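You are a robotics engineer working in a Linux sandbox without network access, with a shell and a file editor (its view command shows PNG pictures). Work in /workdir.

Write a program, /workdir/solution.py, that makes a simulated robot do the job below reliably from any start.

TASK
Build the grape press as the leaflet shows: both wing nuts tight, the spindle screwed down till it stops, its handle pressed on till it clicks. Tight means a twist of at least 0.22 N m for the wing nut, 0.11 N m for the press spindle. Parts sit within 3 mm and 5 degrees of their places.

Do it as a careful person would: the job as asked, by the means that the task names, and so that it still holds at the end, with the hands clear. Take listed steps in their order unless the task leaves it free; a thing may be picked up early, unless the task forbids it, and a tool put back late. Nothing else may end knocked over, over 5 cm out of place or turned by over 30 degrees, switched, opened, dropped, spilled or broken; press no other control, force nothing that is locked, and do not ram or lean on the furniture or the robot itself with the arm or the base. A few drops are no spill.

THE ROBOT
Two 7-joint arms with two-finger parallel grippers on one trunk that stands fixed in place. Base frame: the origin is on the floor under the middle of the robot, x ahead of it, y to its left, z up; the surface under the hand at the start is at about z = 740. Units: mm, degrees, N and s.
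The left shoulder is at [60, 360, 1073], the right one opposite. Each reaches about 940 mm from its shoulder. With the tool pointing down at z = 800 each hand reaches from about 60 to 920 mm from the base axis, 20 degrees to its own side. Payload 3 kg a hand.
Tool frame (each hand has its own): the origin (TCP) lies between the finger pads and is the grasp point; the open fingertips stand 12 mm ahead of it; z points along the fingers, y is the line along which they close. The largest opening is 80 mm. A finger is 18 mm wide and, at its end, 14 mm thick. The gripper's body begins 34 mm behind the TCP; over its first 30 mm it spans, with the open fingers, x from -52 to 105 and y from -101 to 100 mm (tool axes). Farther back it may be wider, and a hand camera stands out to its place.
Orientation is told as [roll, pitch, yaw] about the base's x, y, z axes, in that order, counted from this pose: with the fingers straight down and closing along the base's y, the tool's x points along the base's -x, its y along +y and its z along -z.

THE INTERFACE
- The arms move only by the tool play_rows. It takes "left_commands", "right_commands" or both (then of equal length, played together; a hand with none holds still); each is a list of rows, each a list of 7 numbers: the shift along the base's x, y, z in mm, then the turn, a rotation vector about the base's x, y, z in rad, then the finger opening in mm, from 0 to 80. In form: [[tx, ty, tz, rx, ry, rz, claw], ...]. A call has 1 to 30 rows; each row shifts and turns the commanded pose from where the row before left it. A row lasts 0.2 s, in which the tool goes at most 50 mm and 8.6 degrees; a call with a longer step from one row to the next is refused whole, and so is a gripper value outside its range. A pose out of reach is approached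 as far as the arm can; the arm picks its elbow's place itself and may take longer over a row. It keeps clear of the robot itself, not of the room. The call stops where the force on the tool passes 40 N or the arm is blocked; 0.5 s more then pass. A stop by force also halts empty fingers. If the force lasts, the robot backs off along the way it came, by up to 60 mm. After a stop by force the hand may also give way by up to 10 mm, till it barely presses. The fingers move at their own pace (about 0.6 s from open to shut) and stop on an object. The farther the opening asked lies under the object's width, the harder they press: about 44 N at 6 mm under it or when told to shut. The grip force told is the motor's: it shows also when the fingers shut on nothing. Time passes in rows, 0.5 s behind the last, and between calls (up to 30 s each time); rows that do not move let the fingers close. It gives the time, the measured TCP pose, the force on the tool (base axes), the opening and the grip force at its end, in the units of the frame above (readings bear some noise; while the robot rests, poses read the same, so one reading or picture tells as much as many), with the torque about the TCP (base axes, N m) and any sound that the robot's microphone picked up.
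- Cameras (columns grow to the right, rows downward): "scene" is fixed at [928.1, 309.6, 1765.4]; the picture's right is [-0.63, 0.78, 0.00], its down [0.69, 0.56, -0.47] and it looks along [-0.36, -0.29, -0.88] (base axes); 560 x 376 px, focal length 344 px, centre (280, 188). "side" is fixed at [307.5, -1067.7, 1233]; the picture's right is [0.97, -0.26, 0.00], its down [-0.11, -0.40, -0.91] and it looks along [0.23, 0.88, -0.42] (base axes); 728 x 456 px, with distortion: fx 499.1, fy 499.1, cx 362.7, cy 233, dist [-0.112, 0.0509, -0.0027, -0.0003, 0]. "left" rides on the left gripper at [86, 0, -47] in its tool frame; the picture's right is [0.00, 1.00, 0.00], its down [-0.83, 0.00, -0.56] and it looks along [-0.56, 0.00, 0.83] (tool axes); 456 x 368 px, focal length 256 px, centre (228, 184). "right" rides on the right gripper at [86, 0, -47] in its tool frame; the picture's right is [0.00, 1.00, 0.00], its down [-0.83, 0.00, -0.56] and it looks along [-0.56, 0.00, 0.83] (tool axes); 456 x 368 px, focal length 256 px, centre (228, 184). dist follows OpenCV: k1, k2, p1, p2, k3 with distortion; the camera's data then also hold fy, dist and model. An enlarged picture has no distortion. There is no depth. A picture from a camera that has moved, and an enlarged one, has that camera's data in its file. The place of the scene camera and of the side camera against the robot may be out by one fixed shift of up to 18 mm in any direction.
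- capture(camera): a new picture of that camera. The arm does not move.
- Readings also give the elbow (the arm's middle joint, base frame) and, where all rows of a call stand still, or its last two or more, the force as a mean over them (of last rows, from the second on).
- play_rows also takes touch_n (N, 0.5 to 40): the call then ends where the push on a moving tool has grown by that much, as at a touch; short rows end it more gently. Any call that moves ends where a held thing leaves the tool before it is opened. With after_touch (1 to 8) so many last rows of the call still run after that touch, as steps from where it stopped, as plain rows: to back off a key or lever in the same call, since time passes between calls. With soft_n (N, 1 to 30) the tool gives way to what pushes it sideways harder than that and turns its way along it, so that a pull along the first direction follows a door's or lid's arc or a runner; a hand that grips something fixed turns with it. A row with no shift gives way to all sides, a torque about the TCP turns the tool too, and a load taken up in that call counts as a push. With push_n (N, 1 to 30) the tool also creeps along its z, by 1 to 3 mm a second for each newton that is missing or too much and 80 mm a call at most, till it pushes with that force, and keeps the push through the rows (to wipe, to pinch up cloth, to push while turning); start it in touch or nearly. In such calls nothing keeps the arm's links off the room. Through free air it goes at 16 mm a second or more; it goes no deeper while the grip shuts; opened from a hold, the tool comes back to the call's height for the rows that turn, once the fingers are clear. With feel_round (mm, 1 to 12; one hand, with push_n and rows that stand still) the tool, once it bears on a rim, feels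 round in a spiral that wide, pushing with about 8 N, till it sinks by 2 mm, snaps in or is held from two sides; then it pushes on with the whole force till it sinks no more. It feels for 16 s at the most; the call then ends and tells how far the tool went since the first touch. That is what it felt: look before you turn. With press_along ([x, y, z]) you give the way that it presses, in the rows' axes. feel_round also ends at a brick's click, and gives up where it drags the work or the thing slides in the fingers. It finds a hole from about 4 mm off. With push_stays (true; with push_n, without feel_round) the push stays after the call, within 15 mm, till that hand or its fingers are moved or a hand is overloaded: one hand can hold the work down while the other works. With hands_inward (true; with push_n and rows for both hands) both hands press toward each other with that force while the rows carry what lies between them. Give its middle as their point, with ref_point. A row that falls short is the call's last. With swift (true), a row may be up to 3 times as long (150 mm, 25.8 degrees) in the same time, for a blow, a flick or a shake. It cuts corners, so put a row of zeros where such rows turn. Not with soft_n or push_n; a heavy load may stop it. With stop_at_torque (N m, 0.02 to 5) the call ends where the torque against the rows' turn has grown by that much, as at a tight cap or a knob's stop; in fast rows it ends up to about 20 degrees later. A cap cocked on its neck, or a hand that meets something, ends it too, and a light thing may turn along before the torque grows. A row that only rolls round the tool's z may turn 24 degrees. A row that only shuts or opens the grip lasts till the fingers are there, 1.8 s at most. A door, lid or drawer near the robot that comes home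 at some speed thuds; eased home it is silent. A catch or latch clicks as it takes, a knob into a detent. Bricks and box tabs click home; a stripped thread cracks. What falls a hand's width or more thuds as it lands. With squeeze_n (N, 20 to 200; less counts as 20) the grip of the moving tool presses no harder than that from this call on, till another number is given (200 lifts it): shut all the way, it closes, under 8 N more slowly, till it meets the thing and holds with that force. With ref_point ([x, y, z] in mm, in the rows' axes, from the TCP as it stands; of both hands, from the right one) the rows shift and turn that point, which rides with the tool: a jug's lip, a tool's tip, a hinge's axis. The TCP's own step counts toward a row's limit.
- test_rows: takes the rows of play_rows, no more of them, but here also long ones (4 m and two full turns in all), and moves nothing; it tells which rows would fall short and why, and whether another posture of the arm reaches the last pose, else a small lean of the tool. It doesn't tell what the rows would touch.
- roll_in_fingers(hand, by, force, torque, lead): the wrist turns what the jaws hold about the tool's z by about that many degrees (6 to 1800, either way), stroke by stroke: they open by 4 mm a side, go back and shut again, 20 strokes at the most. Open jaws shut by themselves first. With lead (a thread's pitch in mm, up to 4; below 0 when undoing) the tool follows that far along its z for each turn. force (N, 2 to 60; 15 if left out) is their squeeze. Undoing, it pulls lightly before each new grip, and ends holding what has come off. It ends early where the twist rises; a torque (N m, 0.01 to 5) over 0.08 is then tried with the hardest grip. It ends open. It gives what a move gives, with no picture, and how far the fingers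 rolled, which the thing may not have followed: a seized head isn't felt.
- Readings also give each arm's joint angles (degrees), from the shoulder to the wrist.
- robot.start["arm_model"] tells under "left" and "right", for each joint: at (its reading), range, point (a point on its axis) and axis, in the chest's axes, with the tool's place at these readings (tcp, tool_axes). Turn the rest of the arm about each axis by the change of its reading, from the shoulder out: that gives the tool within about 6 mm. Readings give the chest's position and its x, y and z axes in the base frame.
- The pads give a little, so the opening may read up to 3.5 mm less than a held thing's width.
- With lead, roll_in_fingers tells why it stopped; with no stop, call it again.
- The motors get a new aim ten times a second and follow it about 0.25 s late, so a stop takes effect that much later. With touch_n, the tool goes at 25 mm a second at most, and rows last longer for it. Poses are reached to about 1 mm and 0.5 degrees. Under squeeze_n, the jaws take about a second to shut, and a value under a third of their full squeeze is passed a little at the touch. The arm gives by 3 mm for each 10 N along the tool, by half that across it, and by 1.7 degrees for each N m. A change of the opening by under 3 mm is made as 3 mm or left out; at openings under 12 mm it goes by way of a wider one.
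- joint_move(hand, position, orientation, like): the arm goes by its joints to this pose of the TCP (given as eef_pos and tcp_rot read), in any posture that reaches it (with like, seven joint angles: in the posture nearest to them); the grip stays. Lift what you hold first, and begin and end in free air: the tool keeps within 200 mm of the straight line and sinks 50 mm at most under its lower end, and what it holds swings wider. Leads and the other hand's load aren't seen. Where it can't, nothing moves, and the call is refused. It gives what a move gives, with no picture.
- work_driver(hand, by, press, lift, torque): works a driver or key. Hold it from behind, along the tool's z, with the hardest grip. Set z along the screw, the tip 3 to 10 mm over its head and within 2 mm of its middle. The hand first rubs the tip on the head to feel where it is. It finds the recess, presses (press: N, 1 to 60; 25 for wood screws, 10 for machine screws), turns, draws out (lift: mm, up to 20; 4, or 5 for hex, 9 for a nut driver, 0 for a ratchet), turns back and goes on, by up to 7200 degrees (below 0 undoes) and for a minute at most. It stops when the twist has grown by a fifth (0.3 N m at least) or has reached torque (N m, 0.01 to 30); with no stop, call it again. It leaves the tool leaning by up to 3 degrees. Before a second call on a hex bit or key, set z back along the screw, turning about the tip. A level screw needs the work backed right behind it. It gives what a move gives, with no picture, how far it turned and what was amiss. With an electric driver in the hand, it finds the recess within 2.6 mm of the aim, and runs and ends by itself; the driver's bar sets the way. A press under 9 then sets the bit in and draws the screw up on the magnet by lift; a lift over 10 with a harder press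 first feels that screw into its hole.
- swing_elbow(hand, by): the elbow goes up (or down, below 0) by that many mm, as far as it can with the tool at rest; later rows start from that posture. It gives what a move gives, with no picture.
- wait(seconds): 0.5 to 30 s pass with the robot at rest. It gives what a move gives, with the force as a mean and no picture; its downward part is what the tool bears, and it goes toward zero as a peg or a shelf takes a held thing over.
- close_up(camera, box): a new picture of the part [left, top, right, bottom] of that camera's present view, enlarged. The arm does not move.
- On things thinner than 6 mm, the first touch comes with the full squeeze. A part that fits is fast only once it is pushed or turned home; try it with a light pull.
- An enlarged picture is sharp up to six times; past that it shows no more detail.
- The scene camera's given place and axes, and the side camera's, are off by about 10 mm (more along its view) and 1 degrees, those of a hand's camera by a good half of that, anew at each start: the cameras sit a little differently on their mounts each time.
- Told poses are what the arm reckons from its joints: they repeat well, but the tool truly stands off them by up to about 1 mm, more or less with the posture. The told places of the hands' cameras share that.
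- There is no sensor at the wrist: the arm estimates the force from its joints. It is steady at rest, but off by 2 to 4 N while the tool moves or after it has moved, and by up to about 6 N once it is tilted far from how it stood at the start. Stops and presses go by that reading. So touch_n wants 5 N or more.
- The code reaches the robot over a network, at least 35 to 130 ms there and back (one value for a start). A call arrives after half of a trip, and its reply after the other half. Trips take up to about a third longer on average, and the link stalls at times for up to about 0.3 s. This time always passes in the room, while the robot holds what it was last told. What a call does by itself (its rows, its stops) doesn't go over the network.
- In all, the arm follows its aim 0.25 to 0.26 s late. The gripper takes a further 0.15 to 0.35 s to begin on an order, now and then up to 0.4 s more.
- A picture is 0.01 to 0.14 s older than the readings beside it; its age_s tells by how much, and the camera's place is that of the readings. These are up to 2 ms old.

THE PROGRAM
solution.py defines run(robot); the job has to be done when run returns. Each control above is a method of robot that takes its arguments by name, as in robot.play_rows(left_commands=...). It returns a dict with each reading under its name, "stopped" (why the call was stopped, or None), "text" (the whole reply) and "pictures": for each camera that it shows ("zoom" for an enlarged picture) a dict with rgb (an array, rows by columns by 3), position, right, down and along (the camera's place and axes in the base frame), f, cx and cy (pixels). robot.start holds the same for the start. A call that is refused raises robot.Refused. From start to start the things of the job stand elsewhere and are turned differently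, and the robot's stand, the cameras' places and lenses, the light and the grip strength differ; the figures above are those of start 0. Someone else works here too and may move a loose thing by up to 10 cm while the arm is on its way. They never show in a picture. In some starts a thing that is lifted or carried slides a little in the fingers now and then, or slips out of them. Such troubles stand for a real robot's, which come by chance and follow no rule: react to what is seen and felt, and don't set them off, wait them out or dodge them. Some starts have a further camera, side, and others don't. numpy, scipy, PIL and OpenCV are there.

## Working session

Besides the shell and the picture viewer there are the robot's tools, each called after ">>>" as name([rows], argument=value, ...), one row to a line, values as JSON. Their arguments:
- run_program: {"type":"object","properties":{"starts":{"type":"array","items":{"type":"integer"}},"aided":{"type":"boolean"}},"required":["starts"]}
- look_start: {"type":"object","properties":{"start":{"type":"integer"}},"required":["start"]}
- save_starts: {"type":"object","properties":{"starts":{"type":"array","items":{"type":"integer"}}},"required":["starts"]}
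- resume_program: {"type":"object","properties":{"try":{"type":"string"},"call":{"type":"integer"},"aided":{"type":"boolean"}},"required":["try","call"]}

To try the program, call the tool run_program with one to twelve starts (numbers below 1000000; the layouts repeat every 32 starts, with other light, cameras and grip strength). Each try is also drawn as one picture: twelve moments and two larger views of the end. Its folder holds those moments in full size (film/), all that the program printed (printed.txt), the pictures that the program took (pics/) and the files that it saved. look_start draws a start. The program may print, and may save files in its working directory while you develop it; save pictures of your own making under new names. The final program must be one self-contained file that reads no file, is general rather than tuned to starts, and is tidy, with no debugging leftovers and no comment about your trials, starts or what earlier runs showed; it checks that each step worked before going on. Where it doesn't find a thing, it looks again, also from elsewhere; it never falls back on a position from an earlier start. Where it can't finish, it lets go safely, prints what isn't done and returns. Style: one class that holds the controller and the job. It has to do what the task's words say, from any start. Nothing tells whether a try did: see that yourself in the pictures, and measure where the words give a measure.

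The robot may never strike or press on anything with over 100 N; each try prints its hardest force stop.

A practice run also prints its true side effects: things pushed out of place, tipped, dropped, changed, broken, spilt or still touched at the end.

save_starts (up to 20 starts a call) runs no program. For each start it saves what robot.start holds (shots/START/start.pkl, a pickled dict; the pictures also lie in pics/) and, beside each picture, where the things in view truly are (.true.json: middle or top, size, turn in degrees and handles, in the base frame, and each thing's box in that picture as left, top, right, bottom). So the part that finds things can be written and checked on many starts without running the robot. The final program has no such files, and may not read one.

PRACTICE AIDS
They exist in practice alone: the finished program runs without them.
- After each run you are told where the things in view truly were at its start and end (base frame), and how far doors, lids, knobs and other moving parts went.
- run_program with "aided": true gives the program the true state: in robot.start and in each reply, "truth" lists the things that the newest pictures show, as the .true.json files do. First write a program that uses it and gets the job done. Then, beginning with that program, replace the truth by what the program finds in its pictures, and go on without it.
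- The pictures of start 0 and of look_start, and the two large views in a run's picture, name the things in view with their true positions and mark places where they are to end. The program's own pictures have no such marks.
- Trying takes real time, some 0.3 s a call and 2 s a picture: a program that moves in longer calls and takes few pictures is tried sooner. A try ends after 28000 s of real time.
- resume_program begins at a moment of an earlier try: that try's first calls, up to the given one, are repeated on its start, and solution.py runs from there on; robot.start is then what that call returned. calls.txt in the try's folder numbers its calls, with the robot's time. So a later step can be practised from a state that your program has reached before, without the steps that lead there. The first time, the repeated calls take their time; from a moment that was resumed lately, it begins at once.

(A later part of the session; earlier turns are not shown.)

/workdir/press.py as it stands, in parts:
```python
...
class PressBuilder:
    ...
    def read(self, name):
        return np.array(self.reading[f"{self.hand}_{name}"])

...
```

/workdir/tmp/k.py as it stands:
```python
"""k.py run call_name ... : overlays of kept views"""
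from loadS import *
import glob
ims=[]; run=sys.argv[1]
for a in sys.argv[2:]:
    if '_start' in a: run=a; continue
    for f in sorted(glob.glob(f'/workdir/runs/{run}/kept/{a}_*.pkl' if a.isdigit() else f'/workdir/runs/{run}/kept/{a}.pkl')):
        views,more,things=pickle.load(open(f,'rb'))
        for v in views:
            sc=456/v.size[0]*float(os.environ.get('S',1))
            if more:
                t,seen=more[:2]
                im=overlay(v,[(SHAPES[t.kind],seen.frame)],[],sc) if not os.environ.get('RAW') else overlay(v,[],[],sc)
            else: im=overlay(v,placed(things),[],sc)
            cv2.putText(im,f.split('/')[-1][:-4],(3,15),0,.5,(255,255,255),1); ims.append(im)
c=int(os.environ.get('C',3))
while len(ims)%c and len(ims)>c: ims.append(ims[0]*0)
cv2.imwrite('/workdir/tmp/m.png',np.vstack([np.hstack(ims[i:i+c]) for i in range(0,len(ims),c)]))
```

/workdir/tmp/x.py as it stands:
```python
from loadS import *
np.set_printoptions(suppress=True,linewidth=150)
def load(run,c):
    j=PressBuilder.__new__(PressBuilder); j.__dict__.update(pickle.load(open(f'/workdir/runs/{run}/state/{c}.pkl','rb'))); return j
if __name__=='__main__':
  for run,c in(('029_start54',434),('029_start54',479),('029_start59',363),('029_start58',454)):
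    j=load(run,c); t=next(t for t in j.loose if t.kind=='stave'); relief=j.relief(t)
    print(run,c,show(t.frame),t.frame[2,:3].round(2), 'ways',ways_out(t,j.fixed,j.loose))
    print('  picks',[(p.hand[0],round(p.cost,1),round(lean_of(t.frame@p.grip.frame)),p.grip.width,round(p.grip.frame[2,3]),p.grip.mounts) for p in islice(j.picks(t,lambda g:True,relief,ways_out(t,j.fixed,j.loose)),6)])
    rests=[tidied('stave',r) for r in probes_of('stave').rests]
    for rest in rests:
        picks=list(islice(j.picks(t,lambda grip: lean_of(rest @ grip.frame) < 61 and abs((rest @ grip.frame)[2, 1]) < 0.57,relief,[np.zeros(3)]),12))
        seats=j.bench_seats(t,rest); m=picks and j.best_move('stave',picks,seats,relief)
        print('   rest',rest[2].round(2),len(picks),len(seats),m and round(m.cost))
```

```bash
cd /workdir/tmp; pgrep -af rests.py; tail -n +30 r2.txt; tail -3 r2.txt; cat ../src/c_vision.py | sed -n 120,265p
```

```text
      ['l w22 0/0 c6>t0', 'OK'] 5s
      ['r w22 0/0 c5>t0', 'OK'] 2s
ram rest z-row [-0.  0. -1.] tilt 180 height 82
    probes = points[index] + edges[index, 13:14] * frame[:3, 2]
    index = index[unhidden(view, probes, [(body, frame), *others, *view.screens])]
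    points, pixels, depth, edges = points[index], pixels[index], depth[index], edges[index]
    along = project(view, points + 0.1 * edges[:, 3:6] @ frame[:3, :3].T)[0] - pixels
    outward = project(view, points + 0.1 * (edges[:, 6:9] + edges[:, 9:12]) @ frame[:3, :3].T)[0] - pixels
    normals = unit(along[:, ::-1] * (1, -1))
    normals *= np.where((normals * outward).sum(axis=1) < 0, -1, 1)[:, None]
    scale = depth / view.f
    length = share * edges[:, 14] * np.minimum(np.linalg.norm(along, axis=1) * scale * 10, 1)
    return Item(points=points, pixels=pixels, normals=normals, scale=scale, rim=rim[index], paint=body.paint[index],
                length=length * np.where(rim[index], 1.0, 0.6))


def edge_candidates(view, seen, reach):
    """For each sample, the offsets (mm) and strengths of the four best edges along its normal."""
    reach_px = reach / np.median(seen.scale)
    blur = 0.9 if reach_px < 16 else 1.6 if reach_px < 40 else 3.0
    step = blur * 0.7
    half = max(int(reach_px / step), 1) + 5
    steps = (np.arange(-half, half + 1) * step).astype(np.float32)
    line = seen.pixels[:, None] + steps[None, :, None] * seen.normals[:, None]
    aside = seen.normals[:, None, ::-1] * (1.6 * blur, -1.6 * blur)
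    low = np.maximum(seen.pixels.min(axis=0) - steps[-1] - 5 * blur, 0).astype(int)
    high = (seen.pixels.max(axis=0) + steps[-1] + 5 * blur).astype(int) + 2
    picture = smoothed(view.rgb[low[1]:high[1], low[0]:high[0]], blur)
    rgb = sum(cv2.remap(picture, (line - low + k * aside).astype(np.float32), None, cv2.INTER_LINEAR,
                        borderMode=cv2.BORDER_REPLICATE) / np.float32(3) for k in (-1, 0, 1))
    change = (rgb[:, 2:] - rgb[:, :-2]) * np.exp(-np.float32([view.bench[1], 0, view.bench[2]]))
    slope = np.sqrt(np.abs(6 * (change * change) @ THIRDS - 5 * (change @ THIRDS) ** 2))
    before, peak, after = slope[:, 2:-4], slope[:, 3:-3], slope[:, 4:-2]
    contrast = peak / (rgb[:, 4:-4] @ THIRDS + 15)
    tone = tones(rgb) - view.bench
    inner, outer = tone[:, 1:-7], tone[:, 7:-1]
    strength = np.where((peak > before) & (peak >= after), contrast ** 2 / (contrast ** 2 + 0.05 ** 2), 0)
    for paint in np.unique(seen.paint):
        gloss = 0.7 * ramp(-np.median(seen.scale), -0.3, -0.15) if paint == RED else 0.0
        strength[seen.paint == paint] *= np.maximum(paint_likeness(paint, inner[seen.paint == paint]), gloss)
    strength *= 1 - 0.8 * steel_sheen(outer) * (seen.rim & (seen.paint == STEEL))[:, None]
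    offset = steps[4:-4] + step * np.clip((after - before) / (2 * (2 * peak - before - after) + 1e-9), -0.5, 0.5)
    best = np.argsort(-strength, axis=1)[:, :4]
    return np.take_along_axis(offset, best, 1) * seen.scale[:, None], np.take_along_axis(strength, best, 1)


def edge_evidence(views, body, frame, reach, others, pivot, most):
    """Edge candidates of all views, and how each sample's offset follows a change of the
    thing's frame (six columns) and of the camera's mount (six more)."""
    parts = []
    for view in views:
        seen = visible_edges(view, body, frame, others, most)
        if len(seen.points) < 3:
            continue
        local = carry(inverse(view.frame), seen.points)
        pull = np.c_[seen.normals, -(seen.normals * local[:, :2]).sum(axis=1) / local[:, 2]]
        world = pull @ view.frame[:3, :3].T
        rates = np.c_[world, np.cross(seen.points - pivot, world), -pull, -np.cross(local, pull)]
        parts.append((*edge_candidates(view, seen, reach), rates, seen.length, seen.scale))
    if not parts:
        return None
    return Item(**dict(zip(("offsets", "strengths", "rates", "length", "scale"), map(np.concatenate, zip(*parts)))))


def agreement(evidence, moved, width):
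    """Share of the edge length that has an edge of the picture close by."""
    widths = np.hypot(width, 0.6 * evidence.scale)
    match = [strength * np.exp(-np.float32((offset - moved) / widths) ** 2 / 2)
             for offset, strength in zip(evidence.offsets.T, evidence.strengths.T)]
    return np.max(match, axis=0) @ evidence.length / evidence.length.sum()


def fit(views, body, frame, freedom, reach, others=(), pivot=None, mount_freedom=None, most=500):
    """Lays a shape's edges on the pictures' edges.  The rows of freedom are the motions that are
    allowed, each of its likely size.  Gives the frame, the agreement and the edge length seen."""
    pivot = carry(frame, body.middle) if pivot is None else pivot
    basis = np.c_[freedom, np.zeros((len(freedom), 6))]
    if mount_freedom is not None:
        basis = np.r_[basis, np.c_[np.zeros((6, 6)), np.diag(mount_freedom)]]
    cameras = [view.frame for view in views]
    state, now, dice = np.zeros(len(basis)), frame, np.random.default_rng(0)
    stages = [reach * 0.5 ** k for k in range(6) if reach * 0.5 ** k > 1.6] + [1.4, 1.2]
    for stage, span in enumerate(stages):
        evidence = edge_evidence(views, body, now, span, others, pivot + state @ basis[:, :3], most)
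        if evidence is None:
            return Item(frame=frame, score=0.0, length=0.0)
        rates = evidence.rates @ basis.T
        weight = evidence.length / 10 / (0.3 ** 2 + (0.5 * evidence.scale) ** 2)
        step = np.zeros(len(basis))
        if stage == 0 and span > 2.5:
            few = slice(None, None, len(rates) // 300 + 1)
            sample = Item(**{key: value[few] for key, value in vars(evidence).items()})
            for spread, width in ((1.0, 0.25 * span), (0.35, 0.15 * span)):
                trials = step + np.r_[np.zeros((1, len(basis))), spread * dice.normal(size=(400, len(basis)))]
                step = trials[np.argmax(agreement(sample, trials @ rates[few].T, width) - 0.004 * (trials ** 2).sum(axis=1))]
        for width in np.array([0.3, 0.25, 0.2, 0.2]) * span:
            misses = evidence.offsets - (rates @ step)[:, None]
            match = evidence.strengths * np.exp(-(misses / np.hypot(width, 0.6 * evidence.scale)[:, None]) ** 2 / 2)
            match *= (weight / (match.sum(axis=1) + 0.25))[:, None]
            normal = rates.T @ (rates * match.sum(axis=1)[:, None]) + np.eye(len(basis))
            step = np.linalg.solve(normal, rates.T @ (match * evidence.offsets).sum(axis=1) - state)
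        state = state + step
        change = state @ basis
        now = nudged(frame, change[:6], pivot)
        for view, camera in zip(views, cameras):
            view.frame = nudged(camera, np.r_[camera[:3, :3] @ change[6:9], camera[:3, :3] @ change[9:]], camera[:3, 3])
    return Item(frame=now, score=agreement(evidence, rates @ step, 0.5), length=evidence.length.sum())


def track(views, body, frame, freedom, others, pivot=None):
    """A fit of a thing that is most likely where it was thought to be, but may have shifted."""
    near = fit(views, body, frame, 0.25 * freedom, 2.2, others, pivot)
    far = fit(views, body, frame, freedom, 8, others, pivot)
    return far if far.score > near.score + 0.08 else near


def fit_held(views, body, frame, tool, swivel, others):
    """A fit of a thing between the pads, where it may have slid down or swung."""
    down = unit(np.cross(tool[:3, 1], np.cross(tool[:3, 1], (0, 0, 1))))
    tries = [(0, 1, 1.5, 3), (0, 3, 10, 14), *[(slide, 1.5, 2, 4) for slide in (3.5, 7, 10.5, 14)]]
    fits = [fit(views, body, shift(slide * down) @ frame, freedom((play, 0.4), play, swivel, (0.4, swing), tool), reach, others, tool[:3, 3])
            for slide, play, swing, reach in tries]
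    aside = [np.linalg.norm(np.cross(carry(found.frame @ inverse(frame), tool[:3, 3]) - tool[:3, 3], down)) for found in fits]
    return fits[np.argmax([found.score + 0.03 * ((found is fits[0]) - min(way, 5)) for found, way in zip(fits, aside)])]


def freedom(slide, lift, swivel, lean, axes=np.eye(4)):
    """Likely motions along x and y, along z, about z and about x and y of the axes (mm, degrees)."""
    sizes = np.r_[np.broadcast_to(slide, 2), lift, np.radians(np.broadcast_to(lean, 2)), np.radians(swivel)]
    return (np.kron(np.eye(2), axes[:3, :3].T) * sizes[:, None])[sizes > 0]


def mosaic(view, tiles):
    """One view of twice the size from a view and its four enlarged quarters."""
    width, height = view.size
    rgb = cv2.resize(view.rgb, None, fx=2, fy=2)
    for tile, (left, top) in zip(tiles, ((0, 0), (0, height), (width, 0), (width, height))):
        part = rgb[top:top + height, left:left + width]
        part[:] = tile.rgb * (part.mean(axis=(0, 1)) / tile.rgb.mean(axis=(0, 1)))
    return Item(**{**vars(view), "rgb": rgb, "f": 2 * view.f, "centre": 2 * view.centre + 0.5, "size": 2 * view.size})


def calibrate(views, base):
    """Fits the base's frame together with the mount of the camera that took the views, and corrects these."""
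    for reach, slack in ((36, 1.0), (18, 0.6), (6, 0.3), (2, 0.15)):
        found = fit(views, SHAPES["base"], base, freedom(16 * slack, 0.7 * (reach < 3), 5 * slack, 0), reach,
                    mount_freedom=slack * np.array([5, 5, 10, 0.012, 0.012, 0.012]))
        base = found.frame
    return found
```

```bash
cd /workdir; python - <<'E'
import glob,re
n=0
for d in sorted(glob.glob('runs/*/log.txt')):
    L=open(d).read().split('\n'); lifts=0; last=''
    if not any('calibrated' in l for l in L): continue
    n+=1
    for l in L:
        if ' plan ' in l: last=l
        if ' confirm ' in l: pass
        if ' hold ' in l and prev.split()[2:3]==['confirm']: lifts+=1
        if 'TROUBLE' in l and ('left the tool' in l or 'slipped' in l or 'missed' in l): print(d.split('/')[1],'lifts',lifts,'|',' '.join(last.split()[3:4]),re.findall(r'lean \d+|w\d+',last),'|',l[:30],l[-50:])
        prev=l
print(n)
E
```

```text
025_start11 lifts 4 | stave ['lean 0', 'w14'] | 288 371 TROUBLE the stave has   371 TROUBLE the stave has slipped @move_part>pick
025_start11 lifts 8 | stave ['lean 38', 'w30'] | 415 543 TROUBLE stopped in row ded pose is now the measured one @move_part>travel
025_start11 lifts 18 | nut ['lean 0', 'w18'] | 761 1072 TROUBLE the fingers m ROUBLE the fingers missed the nut @screw_home>step
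025_start11 lifts 18 | nut ['lean 0', 'w18'] | 799 1104 TROUBLE the fingers m ROUBLE the fingers missed the nut @screw_home>step
025_start11 lifts 18 | nut ['lean 0', 'w18'] | 836 1136 TROUBLE the fingers m ROUBLE the fingers missed the nut @screw_home>step
025_start11 lifts 18 | nut ['lean 0', 'w18'] | 873 1168 TROUBLE the fingers m ROUBLE the fingers missed the nut @screw_home>step
025_start11 lifts 18 | nut ['lean 0', 'w18'] | 911 1200 TROUBLE the fingers m ROUBLE the fingers missed the nut @screw_home>step
025_start11 lifts 18 | nut ['lean 0', 'w18'] | 948 1232 TROUBLE the fingers m ROUBLE the fingers missed the nut @screw_home>step
025_start11 lifts 18 | nut ['lean 0', 'w18'] | 985 1263 TROUBLE the fingers m ROUBLE the fingers missed the nut @screw_home>step
025_start11 lifts 18 | nut ['lean 0', 'w18'] | 1022 1295 TROUBLE the fingers  ROUBLE the fingers missed the nut @screw_home>step
025_start11 lifts 18 | nut ['lean 0', 'w18'] | 1059 1326 TROUBLE the fingers  ROUBLE the fingers missed the nut @screw_home>step
025_start11 lifts 18 | nut ['lean 0', 'w18'] | 1096 1358 TROUBLE the fingers  ROUBLE the fingers missed the nut @screw_home>step
025_start11 lifts 18 | nut ['lean 0', 'w18'] | 1133 1389 TROUBLE the fingers  ROUBLE the fingers missed the nut @screw_home>step
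025_start11 lifts 18 | nut ['lean 0', 'w18'] | 1170 1421 TROUBLE the fingers  ROUBLE the fingers missed the nut @screw_home>step
025_start11 lifts 18 | nut ['lean 0', 'w18'] | 1207 1453 TROUBLE the fingers  ROUBLE the fingers missed the nut @screw_home>step
025_start11 lifts 18 | nut ['lean 0', 'w18'] | 1245 1486 TROUBLE the fingers  ROUBLE the fingers missed the nut @screw_home>step
025_start11 lifts 18 | nut ['lean 0', 'w18'] | 1282 1517 TROUBLE the fingers  ROUBLE the fingers missed the nut @screw_home>step
025_start11 lifts 18 | nut ['lean 0', 'w18'] | 1319 1549 TROUBLE the fingers  ROUBLE the fingers missed the nut @screw_home>step
025_start11 lifts 18 | nut ['lean 0', 'w18'] | 1356 1581 TROUBLE the fingers  ROUBLE the fingers missed the nut @screw_home>step
025_start11 lifts 18 | nut ['lean 0', 'w18'] | 1393 1612 TROUBLE the fingers  ROUBLE the fingers missed the nut @screw_home>step
025_start11 lifts 18 | nut ['lean 0', 'w18'] | 1430 1643 TROUBLE the fingers  ROUBLE the fingers missed the nut @screw_home>step
025_start11 lifts 18 | nut ['lean 0', 'w18'] | 1467 1675 TROUBLE the fingers  ROUBLE the fingers missed the nut @screw_home>step
025_start11 lifts 18 | nut ['lean 0', 'w18'] | 1504 1706 TROUBLE the fingers  ROUBLE the fingers missed the nut @screw_home>step
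025_start19 lifts 14 | sleeve ['lean 0', 'w23'] | 504 724 TROUBLE stopped in row d pose is now the measured one @move_part>lift_off
025_start9 lifts 14 | beam ['lean 0', 'w34'] | 485 683 TROUBLE stopped in row ded pose is now the measured one @move_part>travel
026_start32 lifts 15 | nut ['lean 8', 'w38'] | 565 768 TROUBLE the fingers mi ROUBLE the fingers missed the nut @screw_home>step
026_start32 lifts 15 | nut ['lean 8', 'w38'] | 603 805 TROUBLE the fingers mi ROUBLE the fingers missed the nut @screw_home>step
026_start32 lifts 15 | nut ['lean 8', 'w38'] | 641 842 TROUBLE the fingers mi ROUBLE the fingers missed the nut @screw_home>step
026_start32 lifts 15 | nut ['lean 8', 'w38'] | 679 878 TROUBLE the fingers mi ROUBLE the fingers missed the nut @screw_home>step
026_start32 lifts 15 | nut ['lean 8', 'w38'] | 756 951 TROUBLE the fingers mi ROUBLE the fingers missed the nut @screw_home>step
026_start32 lifts 15 | nut ['lean 8', 'w38'] | 1000 1189 TROUBLE the fingers  ROUBLE the fingers missed the nut @screw_home>step
026_start32 lifts 15 | nut ['lean 8', 'w38'] | 1175 1372 TROUBLE the fingers  ROUBLE the fingers missed the nut @screw_home>step
026_start32 lifts 15 | nut ['lean 8', 'w38'] | 1212 1408 TROUBLE the fingers  ROUBLE the fingers missed the nut @screw_home>step
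026_start32 lifts 15 | nut ['lean 8', 'w38'] | 1249 1444 TROUBLE the fingers  ROUBLE the fingers missed the nut @screw_home>step
026_start33 lifts 15 | nut ['lean 0', 'w38'] | 822 1106 TROUBLE the fingers m ROUBLE the fingers missed the nut @screw_home>step
026_start33 lifts 15 | nut ['lean 0', 'w38'] | 946 1227 TROUBLE the fingers m ROUBLE the fingers missed the nut @screw_home>step
026_start34 lifts 10 | stave ['lean 0', 'w6'] | 444 586 TROUBLE the stave has  86 TROUBLE the stave has slipped @move_part>insert
026_start34 lifts 18 | nut ['lean 0', 'w38'] | 804 1052 TROUBLE the fingers m ROUBLE the fingers missed the nut @screw_home>step
026_start34 lifts 18 | nut ['lean 0', 'w38'] | 845 1094 TROUBLE the fingers m ROUBLE the fingers missed the nut @screw_home>step
026_start34 lifts 18 | nut ['lean 0', 'w38'] | 883 1125 TROUBLE the fingers m ROUBLE the fingers missed the nut @screw_home>step
026_start34 lifts 18 | nut ['lean 0', 'w38'] | 924 1166 TROUBLE the fingers m ROUBLE the fingers missed the nut @screw_home>step
026_start34 lifts 18 | nut ['lean 0', 'w38'] | 962 1198 TROUBLE the fingers m ROUBLE the fingers missed the nut @screw_home>step
026_start34 lifts 18 | nut ['lean 0', 'w38'] | 1003 1241 TROUBLE the fingers  ROUBLE the fingers missed the nut @screw_home>step
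026_start34 lifts 18 | nut ['lean 0', 'w38'] | 1078 1292 TROUBLE the fingers  ROUBLE the fingers missed the nut @screw_home>step
026_start34 lifts 18 | nut ['lean 0', 'w38'] | 1156 1358 TROUBLE the fingers  ROUBLE the fingers missed the nut @screw_home>step
026_start34 lifts 18 | nut ['lean 0', 'w38'] | 1271 1448 TROUBLE the fingers  ROUBLE the fingers missed the nut @screw_home>step
026_start34 lifts 18 | nut ['lean 0', 'w38'] | 1312 1488 TROUBLE the fingers  ROUBLE the fingers missed the nut @screw_home>step
026_start34 lifts 18 | nut ['lean 0', 'w38'] | 1427 1580 TROUBLE the fingers  ROUBLE the fingers missed the nut @screw_home>step
026_start34 lifts 18 | nut ['lean 0', 'w38'] | 1468 1620 TROUBLE the fingers  ROUBLE the fingers missed the nut @screw_home>step
026_start35 lifts 6 | stave ['lean 7', 'w14'] | 319 426 TROUBLE stopped in row d pose is now the measured one @move_part>lift_off
026_start35 lifts 10 | stave ['lean 8', 'w30'] | 438 578 TROUBLE stopped in row ded pose is now the measured one @move_part>travel
026_start35 lifts 12 | stave ['lean 30', 'w30'] | 519 688 TROUBLE stopped in row ded pose is now the measured one @move_part>travel
026_start35 lifts 20 | nut ['lean 8', 'w38'] | 1354 1641 TROUBLE the fingers  ROUBLE the fingers missed the nut @screw_home>step
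026_start35 lifts 20 | nut ['lean 8', 'w38'] | 1543 1813 TROUBLE the fingers  ROUBLE the fingers missed the nut @screw_home>step
026_start36 lifts 16 | nut ['lean 7', 'w38'] | 959 1175 TROUBLE the fingers m ROUBLE the fingers missed the nut @screw_home>step
026_start36 lifts 16 | nut ['lean 7', 'w38'] | 1036 1239 TROUBLE the fingers  ROUBLE the fingers missed the nut @screw_home>step
026_start36 lifts 16 | nut ['lean 7', 'w38'] | 1150 1327 TROUBLE the fingers  ROUBLE the fingers missed the nut @screw_home>step
026_start36 lifts 16 | nut ['lean 7', 'w38'] | 1190 1366 TROUBLE the fingers  ROUBLE the fingers missed the nut @screw_home>step
026_start36 lifts 16 | nut ['lean 7', 'w38'] | 1304 1454 TROUBLE the fingers  ROUBLE the fingers missed the nut @screw_home>step
026_start36 lifts 16 | nut ['lean 7', 'w38'] | 1344 1494 TROUBLE the fingers  ROUBLE the fingers missed the nut @screw_home>step
026_start37 lifts 15 | nut ['lean 0', 'w38'] | 604 778 TROUBLE the fingers mi LE the fingers missed the nut @move_part>move_part
026_start37 lifts 16 | nut ['lean 0', 'w38'] | 875 1029 TROUBLE the fingers m ROUBLE the fingers missed the nut @screw_home>step
026_start37 lifts 16 | nut ['lean 0', 'w38'] | 913 1059 TROUBLE the fingers m ROUBLE the fingers missed the nut @screw_home>step
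026_start37 lifts 16 | nut ['lean 0', 'w38'] | 951 1089 TROUBLE the fingers m ROUBLE the fingers missed the nut @screw_home>step
026_start37 lifts 16 | nut ['lean 0', 'w38'] | 989 1119 TROUBLE the fingers m ROUBLE the fingers missed the nut @screw_home>step
026_start37 lifts 16 | nut ['lean 0', 'w38'] | 1027 1149 TROUBLE the fingers  ROUBLE the fingers missed the nut @screw_home>step
026_start37 lifts 16 | nut ['lean 0', 'w38'] | 1065 1180 TROUBLE the fingers  ROUBLE the fingers missed the nut @screw_home>step
026_start37 lifts 16 | nut ['lean 0', 'w38'] | 1103 1211 TROUBLE the fingers  ROUBLE the fingers missed the nut @screw_home>step
026_start37 lifts 16 | nut ['lean 0', 'w38'] | 1257 1337 TROUBLE the fingers  ROUBLE the fingers missed the nut @screw_home>step
026_start37 lifts 16 | nut ['lean 0', 'w38'] | 1295 1367 TROUBLE the fingers  ROUBLE the fingers missed the nut @screw_home>step
026_start37 lifts 16 | nut ['lean 0', 'w38'] | 1333 1398 TROUBLE the fingers  ROUBLE the fingers missed the nut @screw_home>step
026_start37 lifts 16 | nut ['lean 0', 'w38'] | 1371 1429 TROUBLE the fingers  ROUBLE the fingers missed the nut @screw_home>step
026_start37 lifts 16 | nut ['lean 0', 'w38'] | 1409 1459 TROUBLE the fingers  ROUBLE the fingers missed the nut @screw_home>step
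026_start37 lifts 16 | nut ['lean 0', 'w38'] | 1447 1490 TROUBLE the fingers  ROUBLE the fingers missed the nut @screw_home>step
026_start37 lifts 16 | nut ['lean 0', 'w38'] | 1484 1519 TROUBLE the fingers  ROUBLE the fingers missed the nut @screw_home>step
026_start38 lifts 16 | nut ['lean 0', 'w18'] | 721 1004 TROUBLE the fingers m ROUBLE the fingers missed the nut @screw_home>step
026_start38 lifts 16 | nut ['lean 0', 'w18'] | 792 1087 TROUBLE the fingers m ROUBLE the fingers missed the nut @screw_home>step
026_start38 lifts 16 | nut ['lean 0', 'w18'] | 952 1261 TROUBLE the fingers m ROUBLE the fingers missed the nut @screw_home>step
026_start38 lifts 16 | nut ['lean 0', 'w18'] | 1080 1411 TROUBLE the fingers  ROUBLE the fingers missed the nut @screw_home>step
026_start38 lifts 16 | nut ['lean 0', 'w18'] | 1235 1576 TROUBLE the fingers  ROUBLE the fingers missed the nut @screw_home>step
026_start39 lifts 0 | sleeve ['lean 15', 'w23'] | 164 179 TROUBLE stopped in row d pose is now the measured one @move_part>lift_off
026_start39 lifts 18 | nut ['lean 0', 'w38'] | 848 1121 TROUBLE the fingers m ROUBLE the fingers missed the nut @screw_home>step
026_start39 lifts 18 | nut ['lean 0', 'w38'] | 889 1164 TROUBLE the fingers m ROUBLE the fingers missed the nut @screw_home>step
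026_start39 lifts 18 | nut ['lean 0', 'w38'] | 927 1195 TROUBLE the fingers m ROUBLE the fingers missed the nut @screw_home>step
026_start39 lifts 18 | nut ['lean 0', 'w38'] | 967 1235 TROUBLE the fingers m ROUBLE the fingers missed the nut @screw_home>step
026_start39 lifts 18 | nut ['lean 0', 'w38'] | 1005 1267 TROUBLE the fingers  ROUBLE the fingers missed the nut @screw_home>step
026_start39 lifts 18 | nut ['lean 0', 'w38'] | 1046 1310 TROUBLE the fingers  ROUBLE the fingers missed the nut @screw_home>step
026_start39 lifts 18 | nut ['lean 0', 'w38'] | 1121 1364 TROUBLE the fingers  ROUBLE the fingers missed the nut @screw_home>step
026_start39 lifts 18 | nut ['lean 0', 'w38'] | 1198 1432 TROUBLE the fingers  ROUBLE the fingers missed the nut @screw_home>step
026_start39 lifts 18 | nut ['lean 0', 'w38'] | 1312 1524 TROUBLE the fingers  ROUBLE the fingers missed the nut @screw_home>step
026_start39 lifts 18 | nut ['lean 0', 'w38'] | 1352 1563 TROUBLE the fingers  ROUBLE the fingers missed the nut @screw_home>step
026_start39 lifts 18 | nut ['lean 0', 'w38'] | 1466 1654 TROUBLE the fingers  ROUBLE the fingers missed the nut @screw_home>step
026_start39 lifts 18 | nut ['lean 0', 'w38'] | 1506 1694 TROUBLE the fingers  ROUBLE the fingers missed the nut @screw_home>step
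026_start39 lifts 18 | nut ['lean 0', 'w38'] | 1620 1786 TROUBLE the fingers  ROUBLE the fingers missed the nut @screw_home>step
028_start40 lifts 11 | sleeve ['lean 0', 'w23'] | 442 581 TROUBLE stopped in row d pose is now the measured one @move_part>lift_off
028_start41 lifts 10 | hoop ['lean 8', 'w8'] | 552 665 TROUBLE stopped in row d pose is now the measured one @move_part>lift_off
028_start42 lifts 16 | nut ['lean 0', 'w38'] | 695 890 TROUBLE stopped in row ded pose is now the measured one @move_part>travel
028_start43 lifts 6 | stave ['lean 37', 'w30'] | 391 517 TROUBLE the fingers mi  the fingers missed the stave @move_part>move_part
028_start43 lifts 18 | nut ['lean 1', 'w38'] | 1036 1499 TROUBLE stopped in r commanded pose is now the measured one @put>travel
028_start43 lifts 20 | handle ['lean 0', 'w24'] | 1223 1818 TROUBLE stopped in r ded pose is now the measured one @move_part>travel
028_start47 lifts 13 | nut ['lean 0', 'w38'] | 633 838 TROUBLE the fingers mi LE the fingers missed the nut @move_part>move_part
028_start47 lifts 15 | spindle ['lean 1', 'w27'] | 1040 1409 TROUBLE the spindle  09 TROUBLE the spindle has slipped @move_part>pick
029_start54 lifts 0 | sleeve ['lean 0', 'w23'] | 174 191 TROUBLE the fingers mi the fingers missed the sleeve @move_part>move_part
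029_start57 lifts 6 | stave ['lean 0', 'w14'] | 304 392 TROUBLE stopped in row ded pose is now the measured one @move_part>travel
029_start57 lifts 10 | stave ['lean 30', 'w30'] | 428 563 TROUBLE stopped in row ded pose is now the measured one @move_part>travel
029_start58 lifts 6 | stave ['lean 0', 'w30'] | 331 414 TROUBLE stopped in row d pose is now the measured one @move_part>lift_off
029_start58 lifts 13 | spindle ['lean 3', 'w27'] | 735 968 TROUBLE stopped in row d pose is now the measured one @move_part>lift_off
029_start59 lifts 9 | stave ['lean 8', 'w30'] | 436 566 TROUBLE stopped in row ded pose is now the measured one @move_part>travel
030_start66 lifts 3 | stave ['lean 0', 'w14'] | 281 334 TROUBLE stopped in row d pose is now the measured one @move_part>lift_off
030_start69 lifts 0 | nut ['lean 52', 'w38'] | 189 207 TROUBLE the fingers mi LE the fingers missed the nut @move_part>move_part
030_start69 lifts 1 | nut ['lean 53', 'w4'] | 236 265 TROUBLE stopped in row ded pose is now the measured one @move_part>travel
46
```

```bash
cd /workdir; cat tmp/tr.sh; tmp/tr.sh 030_start69 186 190 | cut -c1-260; tmp/tr.sh 030_start69 228 238 | cut -c1-260; cd tmp; S=1.4 RAW=1 C=3 python k.py 030_start69 187 235 768
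```

```text
#!/bin/bash
# tr.sh RUN FROM TO : trace and log
r=/workdir/runs/$1
(awk -v a=$2 -v b=$3 '$1>=a && $1<=b' $r/trace.txt | sed -E "s/play_rows //; s/_commands//; s/[{}']//g; s/ T\[[^]]*\]//; s/stopped in row ([0-9]+) \([a-z]+ hand\): /STOP\1 /; s/\| None//; s/, /,/g" | cut -c1-175; awk -v a=$2 -v b=$3 '$1>=a && $1<=b {print $1".5", "  >>", $0}' $r/log.txt | cut -c1-175) | sort -n -s -k1,1
187.5   >> 187 200 confirm nut 0.71 d[0.1 0.1 0.0|0.0 0.0 0.1] far 0.71 d[0.1 0.1 0.0|0.0 0.0 0.0]
188 205.7 right: 15,touch_n: 8 | [879.1,-122.9,760.9] [-0.2,52.5,-117.3] F[0.4,0.9,-0.5] gap 53.9 J[11,78,2,47,69,40,78] 
189 207.3 right: 1 | [879.2,-122.9,761.1] [-0.2,52.5,-117.3] F[0.2,0.9,-1.1] gap 2.9 J[11,78,2,47,69,40,78] 
189.5   >> 189 207 TROUBLE the fingers missed the nut @move_part>move_part
190 208.8 right: 1 | [879.2,-122.9,761.1] [-0.2,52.5,-117.3] F[0.2,0.9,-1.1] gap 11.9 J[11,78,2,47,69,40,78] 
228.5   >> 228 249 confirm nut 0.70 d[-0.2 -0.2 0.0|0.0 0.0 0.1] far 0.69 d[-0.2 -0.2 0.0|0.0 0.0 0.1]
229 250.3 right: 1 | [878.7,-121.2,870.2] [0.5,52.6,-116.4] F[-1.4,0.3,-0.9] gap 19.7 J[4,63,13,62,56,37,83] 
230 255.7 right: 15,touch_n: 8 | [878.8,-121.9,762.2] [0.5,52.6,-116.4] F[-1.4,-0.1,0.1] gap 19.7 J[5,79,14,48,56,36,79] 
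231 256.9 right: 1 | [878.8,-122.0,762.2] [0.5,52.6,-116.4] F[-1.4,-0.1,0.0] gap 2.9 J[5,79,14,48,56,36,79] 
232 259.1 right: 7,touch_n: 16 | [878.7,-122.2,791.5] [0.5,52.5,-116.4] F[1.4,-0.9,-2.7] gap 2.9 J[5,74,14,53,56,36,80] 
233 261.5 right: 9 | [879.1,-122.0,877.6] [0.5,52.6,-116.4] F[-0.6,0.5,-3.4] gap 2.9 J[4,62,14,62,55,37,83] 
235.5   >> 235 262 hold nut 0.79 len 124 d[0.0 -0.3 0.2|0.1 -0.1 0.1] gap 2.9
236 265.3 right: 15 | [759.7,-553.0,877.9] [0.3,52.5,-149.4] F[-0.2,-1.4,0.5] gap 0.0 J[-29,39,11,100,82,33,58] | STOP14 the held thing left the tool; the commanded pose is no
236.5   >> 236 265 TROUBLE stopped in row 14 (right hand): the held thing left the tool; the commanded pose is now the measured one @move_part>travel
237 266.2 right: 1 | [760.0,-552.6,877.9] [0.3,52.5,-149.3] F[-0.1,-1.1,0.2] gap 9.9 J[-29,39,11,100,82,33,58] 
238 267.0 right: 1,touch_n: 25 | [759.9,-552.5,877.8] [0.3,52.5,-149.3] F[-0.1,-1.1,0.2] gap 9.9 J[-29,39,11,100,82,33,58] 
```

View /workdir/tmp/m.png

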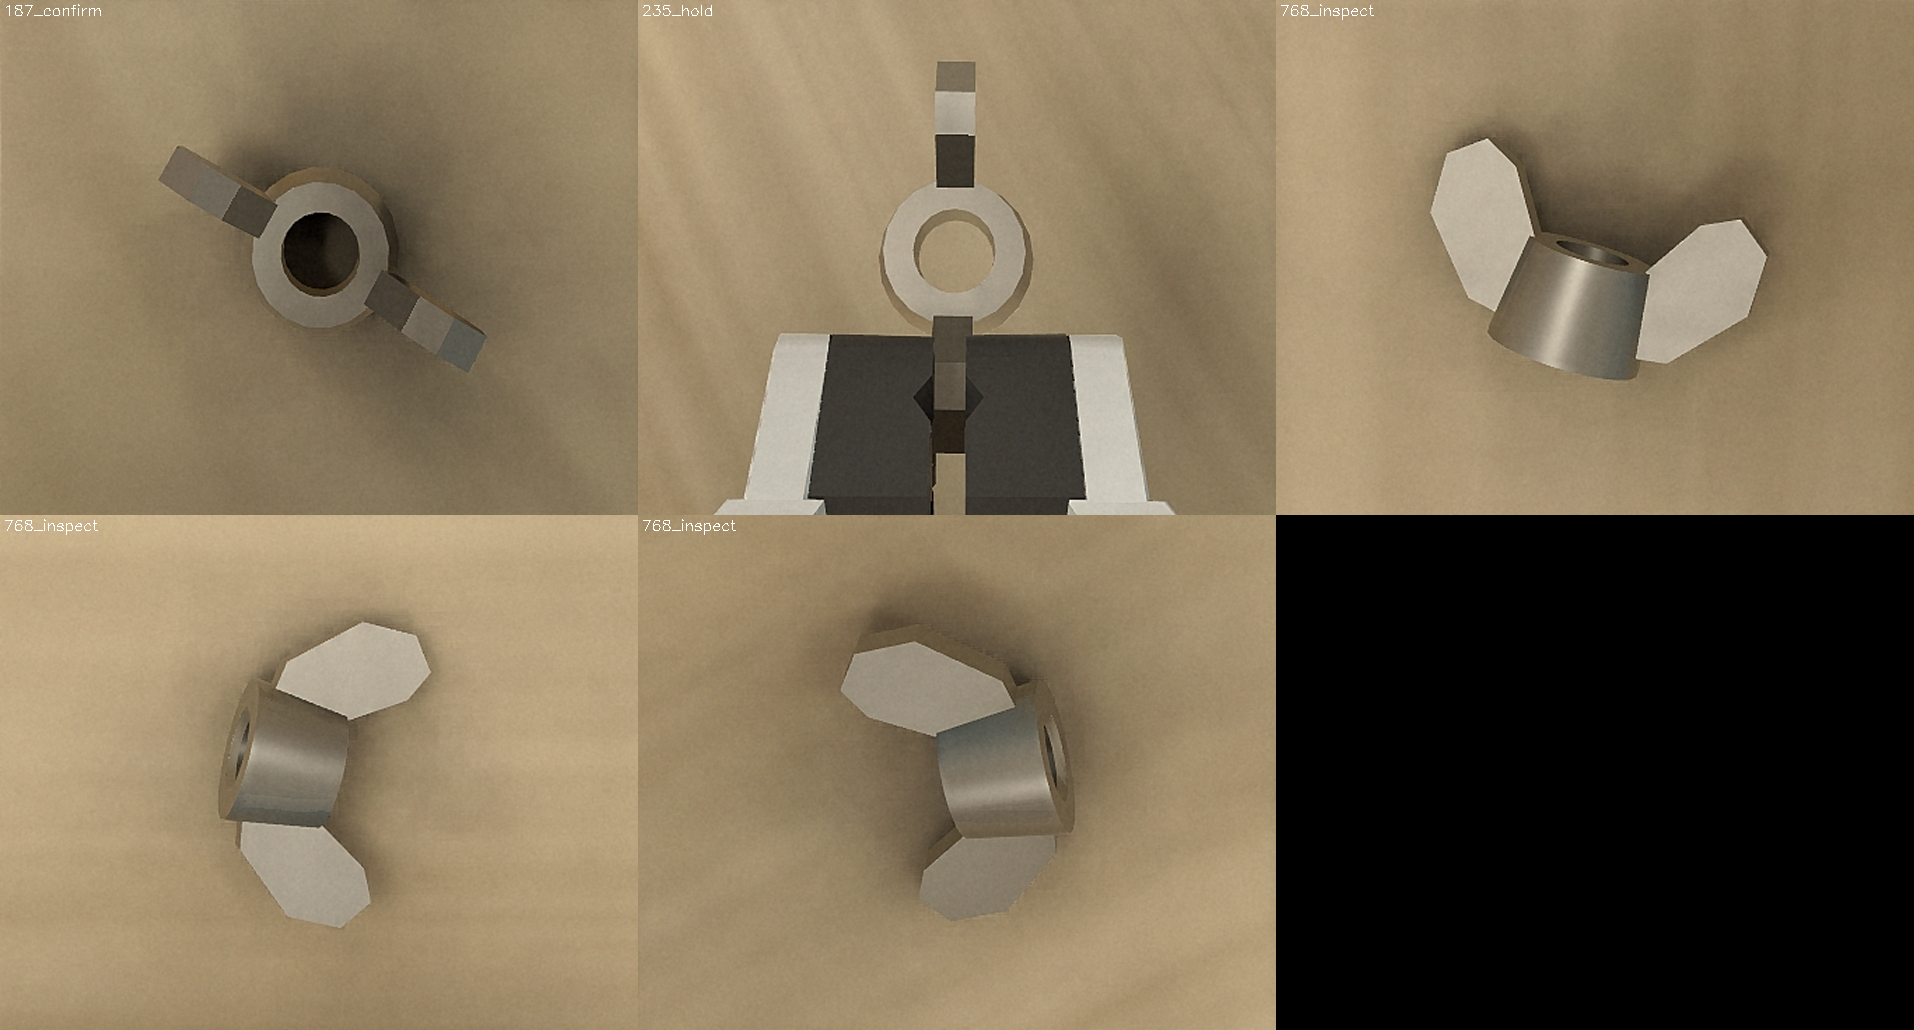

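```bash
cd /workdir; grep -h -E "found (handle|beam|ram|nut|hoop)|inspect (handle|beam|ram|nut|hoop)" runs/02[5-9]*/log.txt runs/030*/log.txt | grep -v "t9[0-9]\.[0-9]) ->" | grep -E "t([1-9][0-9]+)\.[0-9]\)" | grep -v "beam.*t[89][09]" | grep -v "nut (72[89]" | cut -c1-130 | head -20; grep -h "nut" runs/026_start37/log.txt | head -8 | cut -c1-150; grep -h "nut" runs/029_start54/log.txt | head -8 | cut -c1-150; for d in runs/030_* runs/029_*; do echo -n "$(ls $d/state | wc -l) "; done; cat tmp/ed.py
```

```text
519 713 found beam (554.7 -191.7 764.0 y147.4 t180.0) 0.37 
175 156 found beam (340.3 -238.6 755.7 y160.6 t179.9) 0.49 free
535 731 inspect beam 0.72 (340.3 -238.6 755.7 y160.6 t179.9) -> (339.7 -249.4 756.1 y-13.0 t179.5) 3 free
1394 1619 found nut (730.0 -557.1 750.2 y76.8 t101.5) 0.46 free
1406 1637 inspect nut 0.70 (730.0 -557.1 750.2 y76.8 t101.5) -> (728.9 -557.5 748.3 y73.4 t97.6) 3 free
1630 1832 found nut (731.9 -557.6 745.8 y83.4 t93.5) 0.44 free
1685 1905 found nut (731.0 -558.0 747.4 y79.8 t96.7) 0.48 free
154 125 found nut (537.3 -66.7 740.0 y31.6 t0.0) 0.61 
154 125 found nut (880.8 -120.6 738.0 y122.5 t0.4) 0.66 free
177 182 plan nut (880.8 -120.6 738.0 y122.5 t0.4) right lean 45 slide [0. 0. 0.] w38 /45 to (525.7 -570.3 740.0 y150.0 t0.0) cost 51
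186 194 inspect nut 0.77 (880.8 -120.6 738.0 y122.5 t0.4) -> (880.5 -121.0 739.3 y122.8 t0.2) 3 free
186 194 plan nut (880.5 -121.0 739.3 y122.8 t0.2) right lean 53 slide [0. 0. 0.] w38 /53 to (525.7 -570.3 740.0 y150.0 t0.0) cost 44
189 201 confirm nut 0.70 d[0.1 0.0 -0.1|-0.2 0.0 0.0] far 0.71 d[0.1 0.0 -0.3|-0.2 0.1 0.0]
195 211 hold nut 0.49 len 111 d[2.0 -0.3 4.3|0.0 0.7 0.8] gap 14.5
200 222 hold nut 0.53 len 104 d[0.2 -0.1 0.2|0.0 -0.2 0.4] gap 14.5
168 149 found nut (451.7 122.3 740.0 y0.1 t0.0) 0.66 
168 149 found nut (855.7 -8.6 740.0 y101.6 t0.0) 0.66 
212 232 plan nut (855.7 -8.6 740.0 y101.6 t0.0) right lean 45 slide [0. 0. 0.] w38 /45 to (550.8 -377.2 740.0 y-120.0 t0.0) cost 61
219 253 confirm nut 0.64 d[-0.2 0.1 0.0|0.0 0.0 0.2] far 0.64 d[-0.2 0.1 0.0|0.0 0.0 0.2]
226 267 hold nut 0.38 len 87 d[-1.2 -0.0 4.1|0.0 1.0 0.2] gap 14.0
232 282 hold nut 0.35 len 94 d[0.3 -0.2 0.3|0.0 0.5 0.9] gap 14.0
238 288 confirm nut 0.19 d[-0.9 0.1 0.0|0.0 0.0 0.0] far 0.34 d[-4.1 0.3 0.0|0.0 0.0 -10.5]
248 305 inspect nut 0.78 (550.8 -377.2 740.0 y-120.0 t0.0) -> (546.8 -376.9 740.0 y-15.6 t0.0) 3 
26 34 32 299 29 26 31 30 34 91 33 27 32 31 29 29 24 27 38 25 29 39 48 36 def sub(f, a, b, n=1):
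    p='/workdir/src/'+f; s=open(p).read()
    assert s.count(a)>=1, (f, a[:60])
    assert n!=1 or s.count(a)==1, (f, 'many', a[:60])
    open(p,'w').write(s.replace(a,b))
def cut(f, a, b, new):
    """replace from a up to (not including) b"""
    p='/workdir/src/'+f; s=open(p).read()
    i=s.index(a); j=s.index(b,i+1) if b else len(s)
    open(p,'w').write(s[:i]+new+s[j:])
```

```bash
cd /workdir; grep -n "" runs/025_start9/log.txt | tail -22 | cut -c1-170; for r in 028_start42 028_start43 028_start41; do echo $r; grep -A4 "left the tool" runs/$r/log.txt | cut -c1-130; done
```

```text
157:684 926 TROUBLE no beam can be picked up @move_part>step
158:715 944 TROUBLE no beam can be picked up @move_part>step
159:746 964 TROUBLE no beam can be picked up @move_part>step
160:777 983 TROUBLE no beam can be picked up @move_part>step
161:808 1002 TROUBLE no beam can be picked up @move_part>step
162:839 1021 TROUBLE no beam can be picked up @move_part>step
163:870 1040 TROUBLE no beam can be picked up @move_part>step
164:901 1060 TROUBLE no beam can be picked up @move_part>step
165:932 1079 TROUBLE no beam can be picked up @move_part>step
166:963 1098 TROUBLE no beam can be picked up @move_part>step
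167:994 1118 TROUBLE no beam can be picked up @move_part>step
168:1025 1138 TROUBLE no beam can be picked up @move_part>step
169:1056 1157 TROUBLE no beam can be picked up @move_part>step
170:1087 1176 TROUBLE no beam can be picked up @move_part>step
171:1118 1196 TROUBLE no beam can be picked up @move_part>step
172:1149 1215 TROUBLE no beam can be picked up @move_part>step
173:1180 1234 TROUBLE no beam can be picked up @move_part>step
174:1211 1253 TROUBLE no beam can be picked up @move_part>step
175:1242 1272 TROUBLE no beam can be picked up @move_part>step
176:1273 1291 TROUBLE no beam can be picked up @move_part>step
177:1304 1310 TROUBLE no beam can be picked up @move_part>step
178:1335 1329 TROUBLE no beam can be picked up @move_part>step
028_start42
695 890 TROUBLE stopped in row 3 (left hand): the held thing left the tool; the commanded pose is now the measured one @move_part>
737 934 found nut (349.9 -59.8 740.0 y-83.7 t0.0) 0.76 
737 934 plan nut (337.0 35.0 740.0 y108.3 t0.0) right lean 0 slide [0. 0. 0.] w38 /0 to (537.0 -97.5 916.5 y-0.0 t0.0) cost 2
740 942 confirm nut 0.67 d[-0.3 -0.8 0.0|0.0 0.0 -0.1] far 0.67 d[-0.3 -0.8 0.0|0.0 0.0 -0.1]
747 951 hold nut 0.61 len 161 d[0.2 -0.4 0.1|0.0 0.1 0.3] gap 37.0
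028_start43
1036 1499 TROUBLE stopped in row 4 (left hand): the held thing left the tool; the commanded pose is now the measured one @put>trav
1075 1536 found nut (487.2 -48.2 915.7 y148.1 t0.2) 0.63 free
1075 1536 MOUNTED nut
1079 1548 height nut 0.72 d[-0.0 -0.5 -0.4|0.0 0.0 -0.1] over 6.8 first 0.72
1136 1668 tighten 0.35/0.31 0.47/0.68 0.41/0.73 gap 15.3
--
1223 1818 TROUBLE stopped in row 8 (left hand): the held thing left the tool; the commanded pose is now the measured one @move_par
1262 1856 found handle (611.1 -189.2 740.0 y-18.1 t0.1) 0.65 
1262 1856 plan handle (611.1 -189.2 740.0 y-18.1 t0.1) right lean 0 slide [0. 0. 0.] w24 /0 to (486.5 50.4 962.2 y90.0 t0.0) cost 
1265 1863 confirm handle 0.63 d[-0.2 0.5 0.0|0.0 0.0 -0.0] far 0.63 d[-0.2 0.5 0.0|0.0 0.0 0.0]
1272 1871 hold handle 0.50 len 311 d[-0.5 0.2 0.6|0.0 -0.3 0.2] gap 23.5
028_start41
552 665 TROUBLE stopped in row 4 (right hand): the held thing left the tool; the commanded pose is now the measured one @move_part
584 688 found hoop (810.8 -254.4 740.0 y146.2 t0.0) 0.78 
584 688 plan hoop (810.8 -254.4 740.0 y146.2 t0.0) right lean 8 slide [0. 0. 0.] w8 /8 to (637.1 -1.3 861.0 y90.0 t0.0) cost 5
587 697 confirm hoop 0.90 d[-0.1 0.5 -0.0|0.0 0.0 0.0] far 0.90 d[-0.1 0.5 -0.0|0.0 0.0 0.0]
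594 706 hold hoop 0.83 len 128 d[-0.1 -0.5 -0.0|0.1 0.2 -0.0] gap 7.8
```

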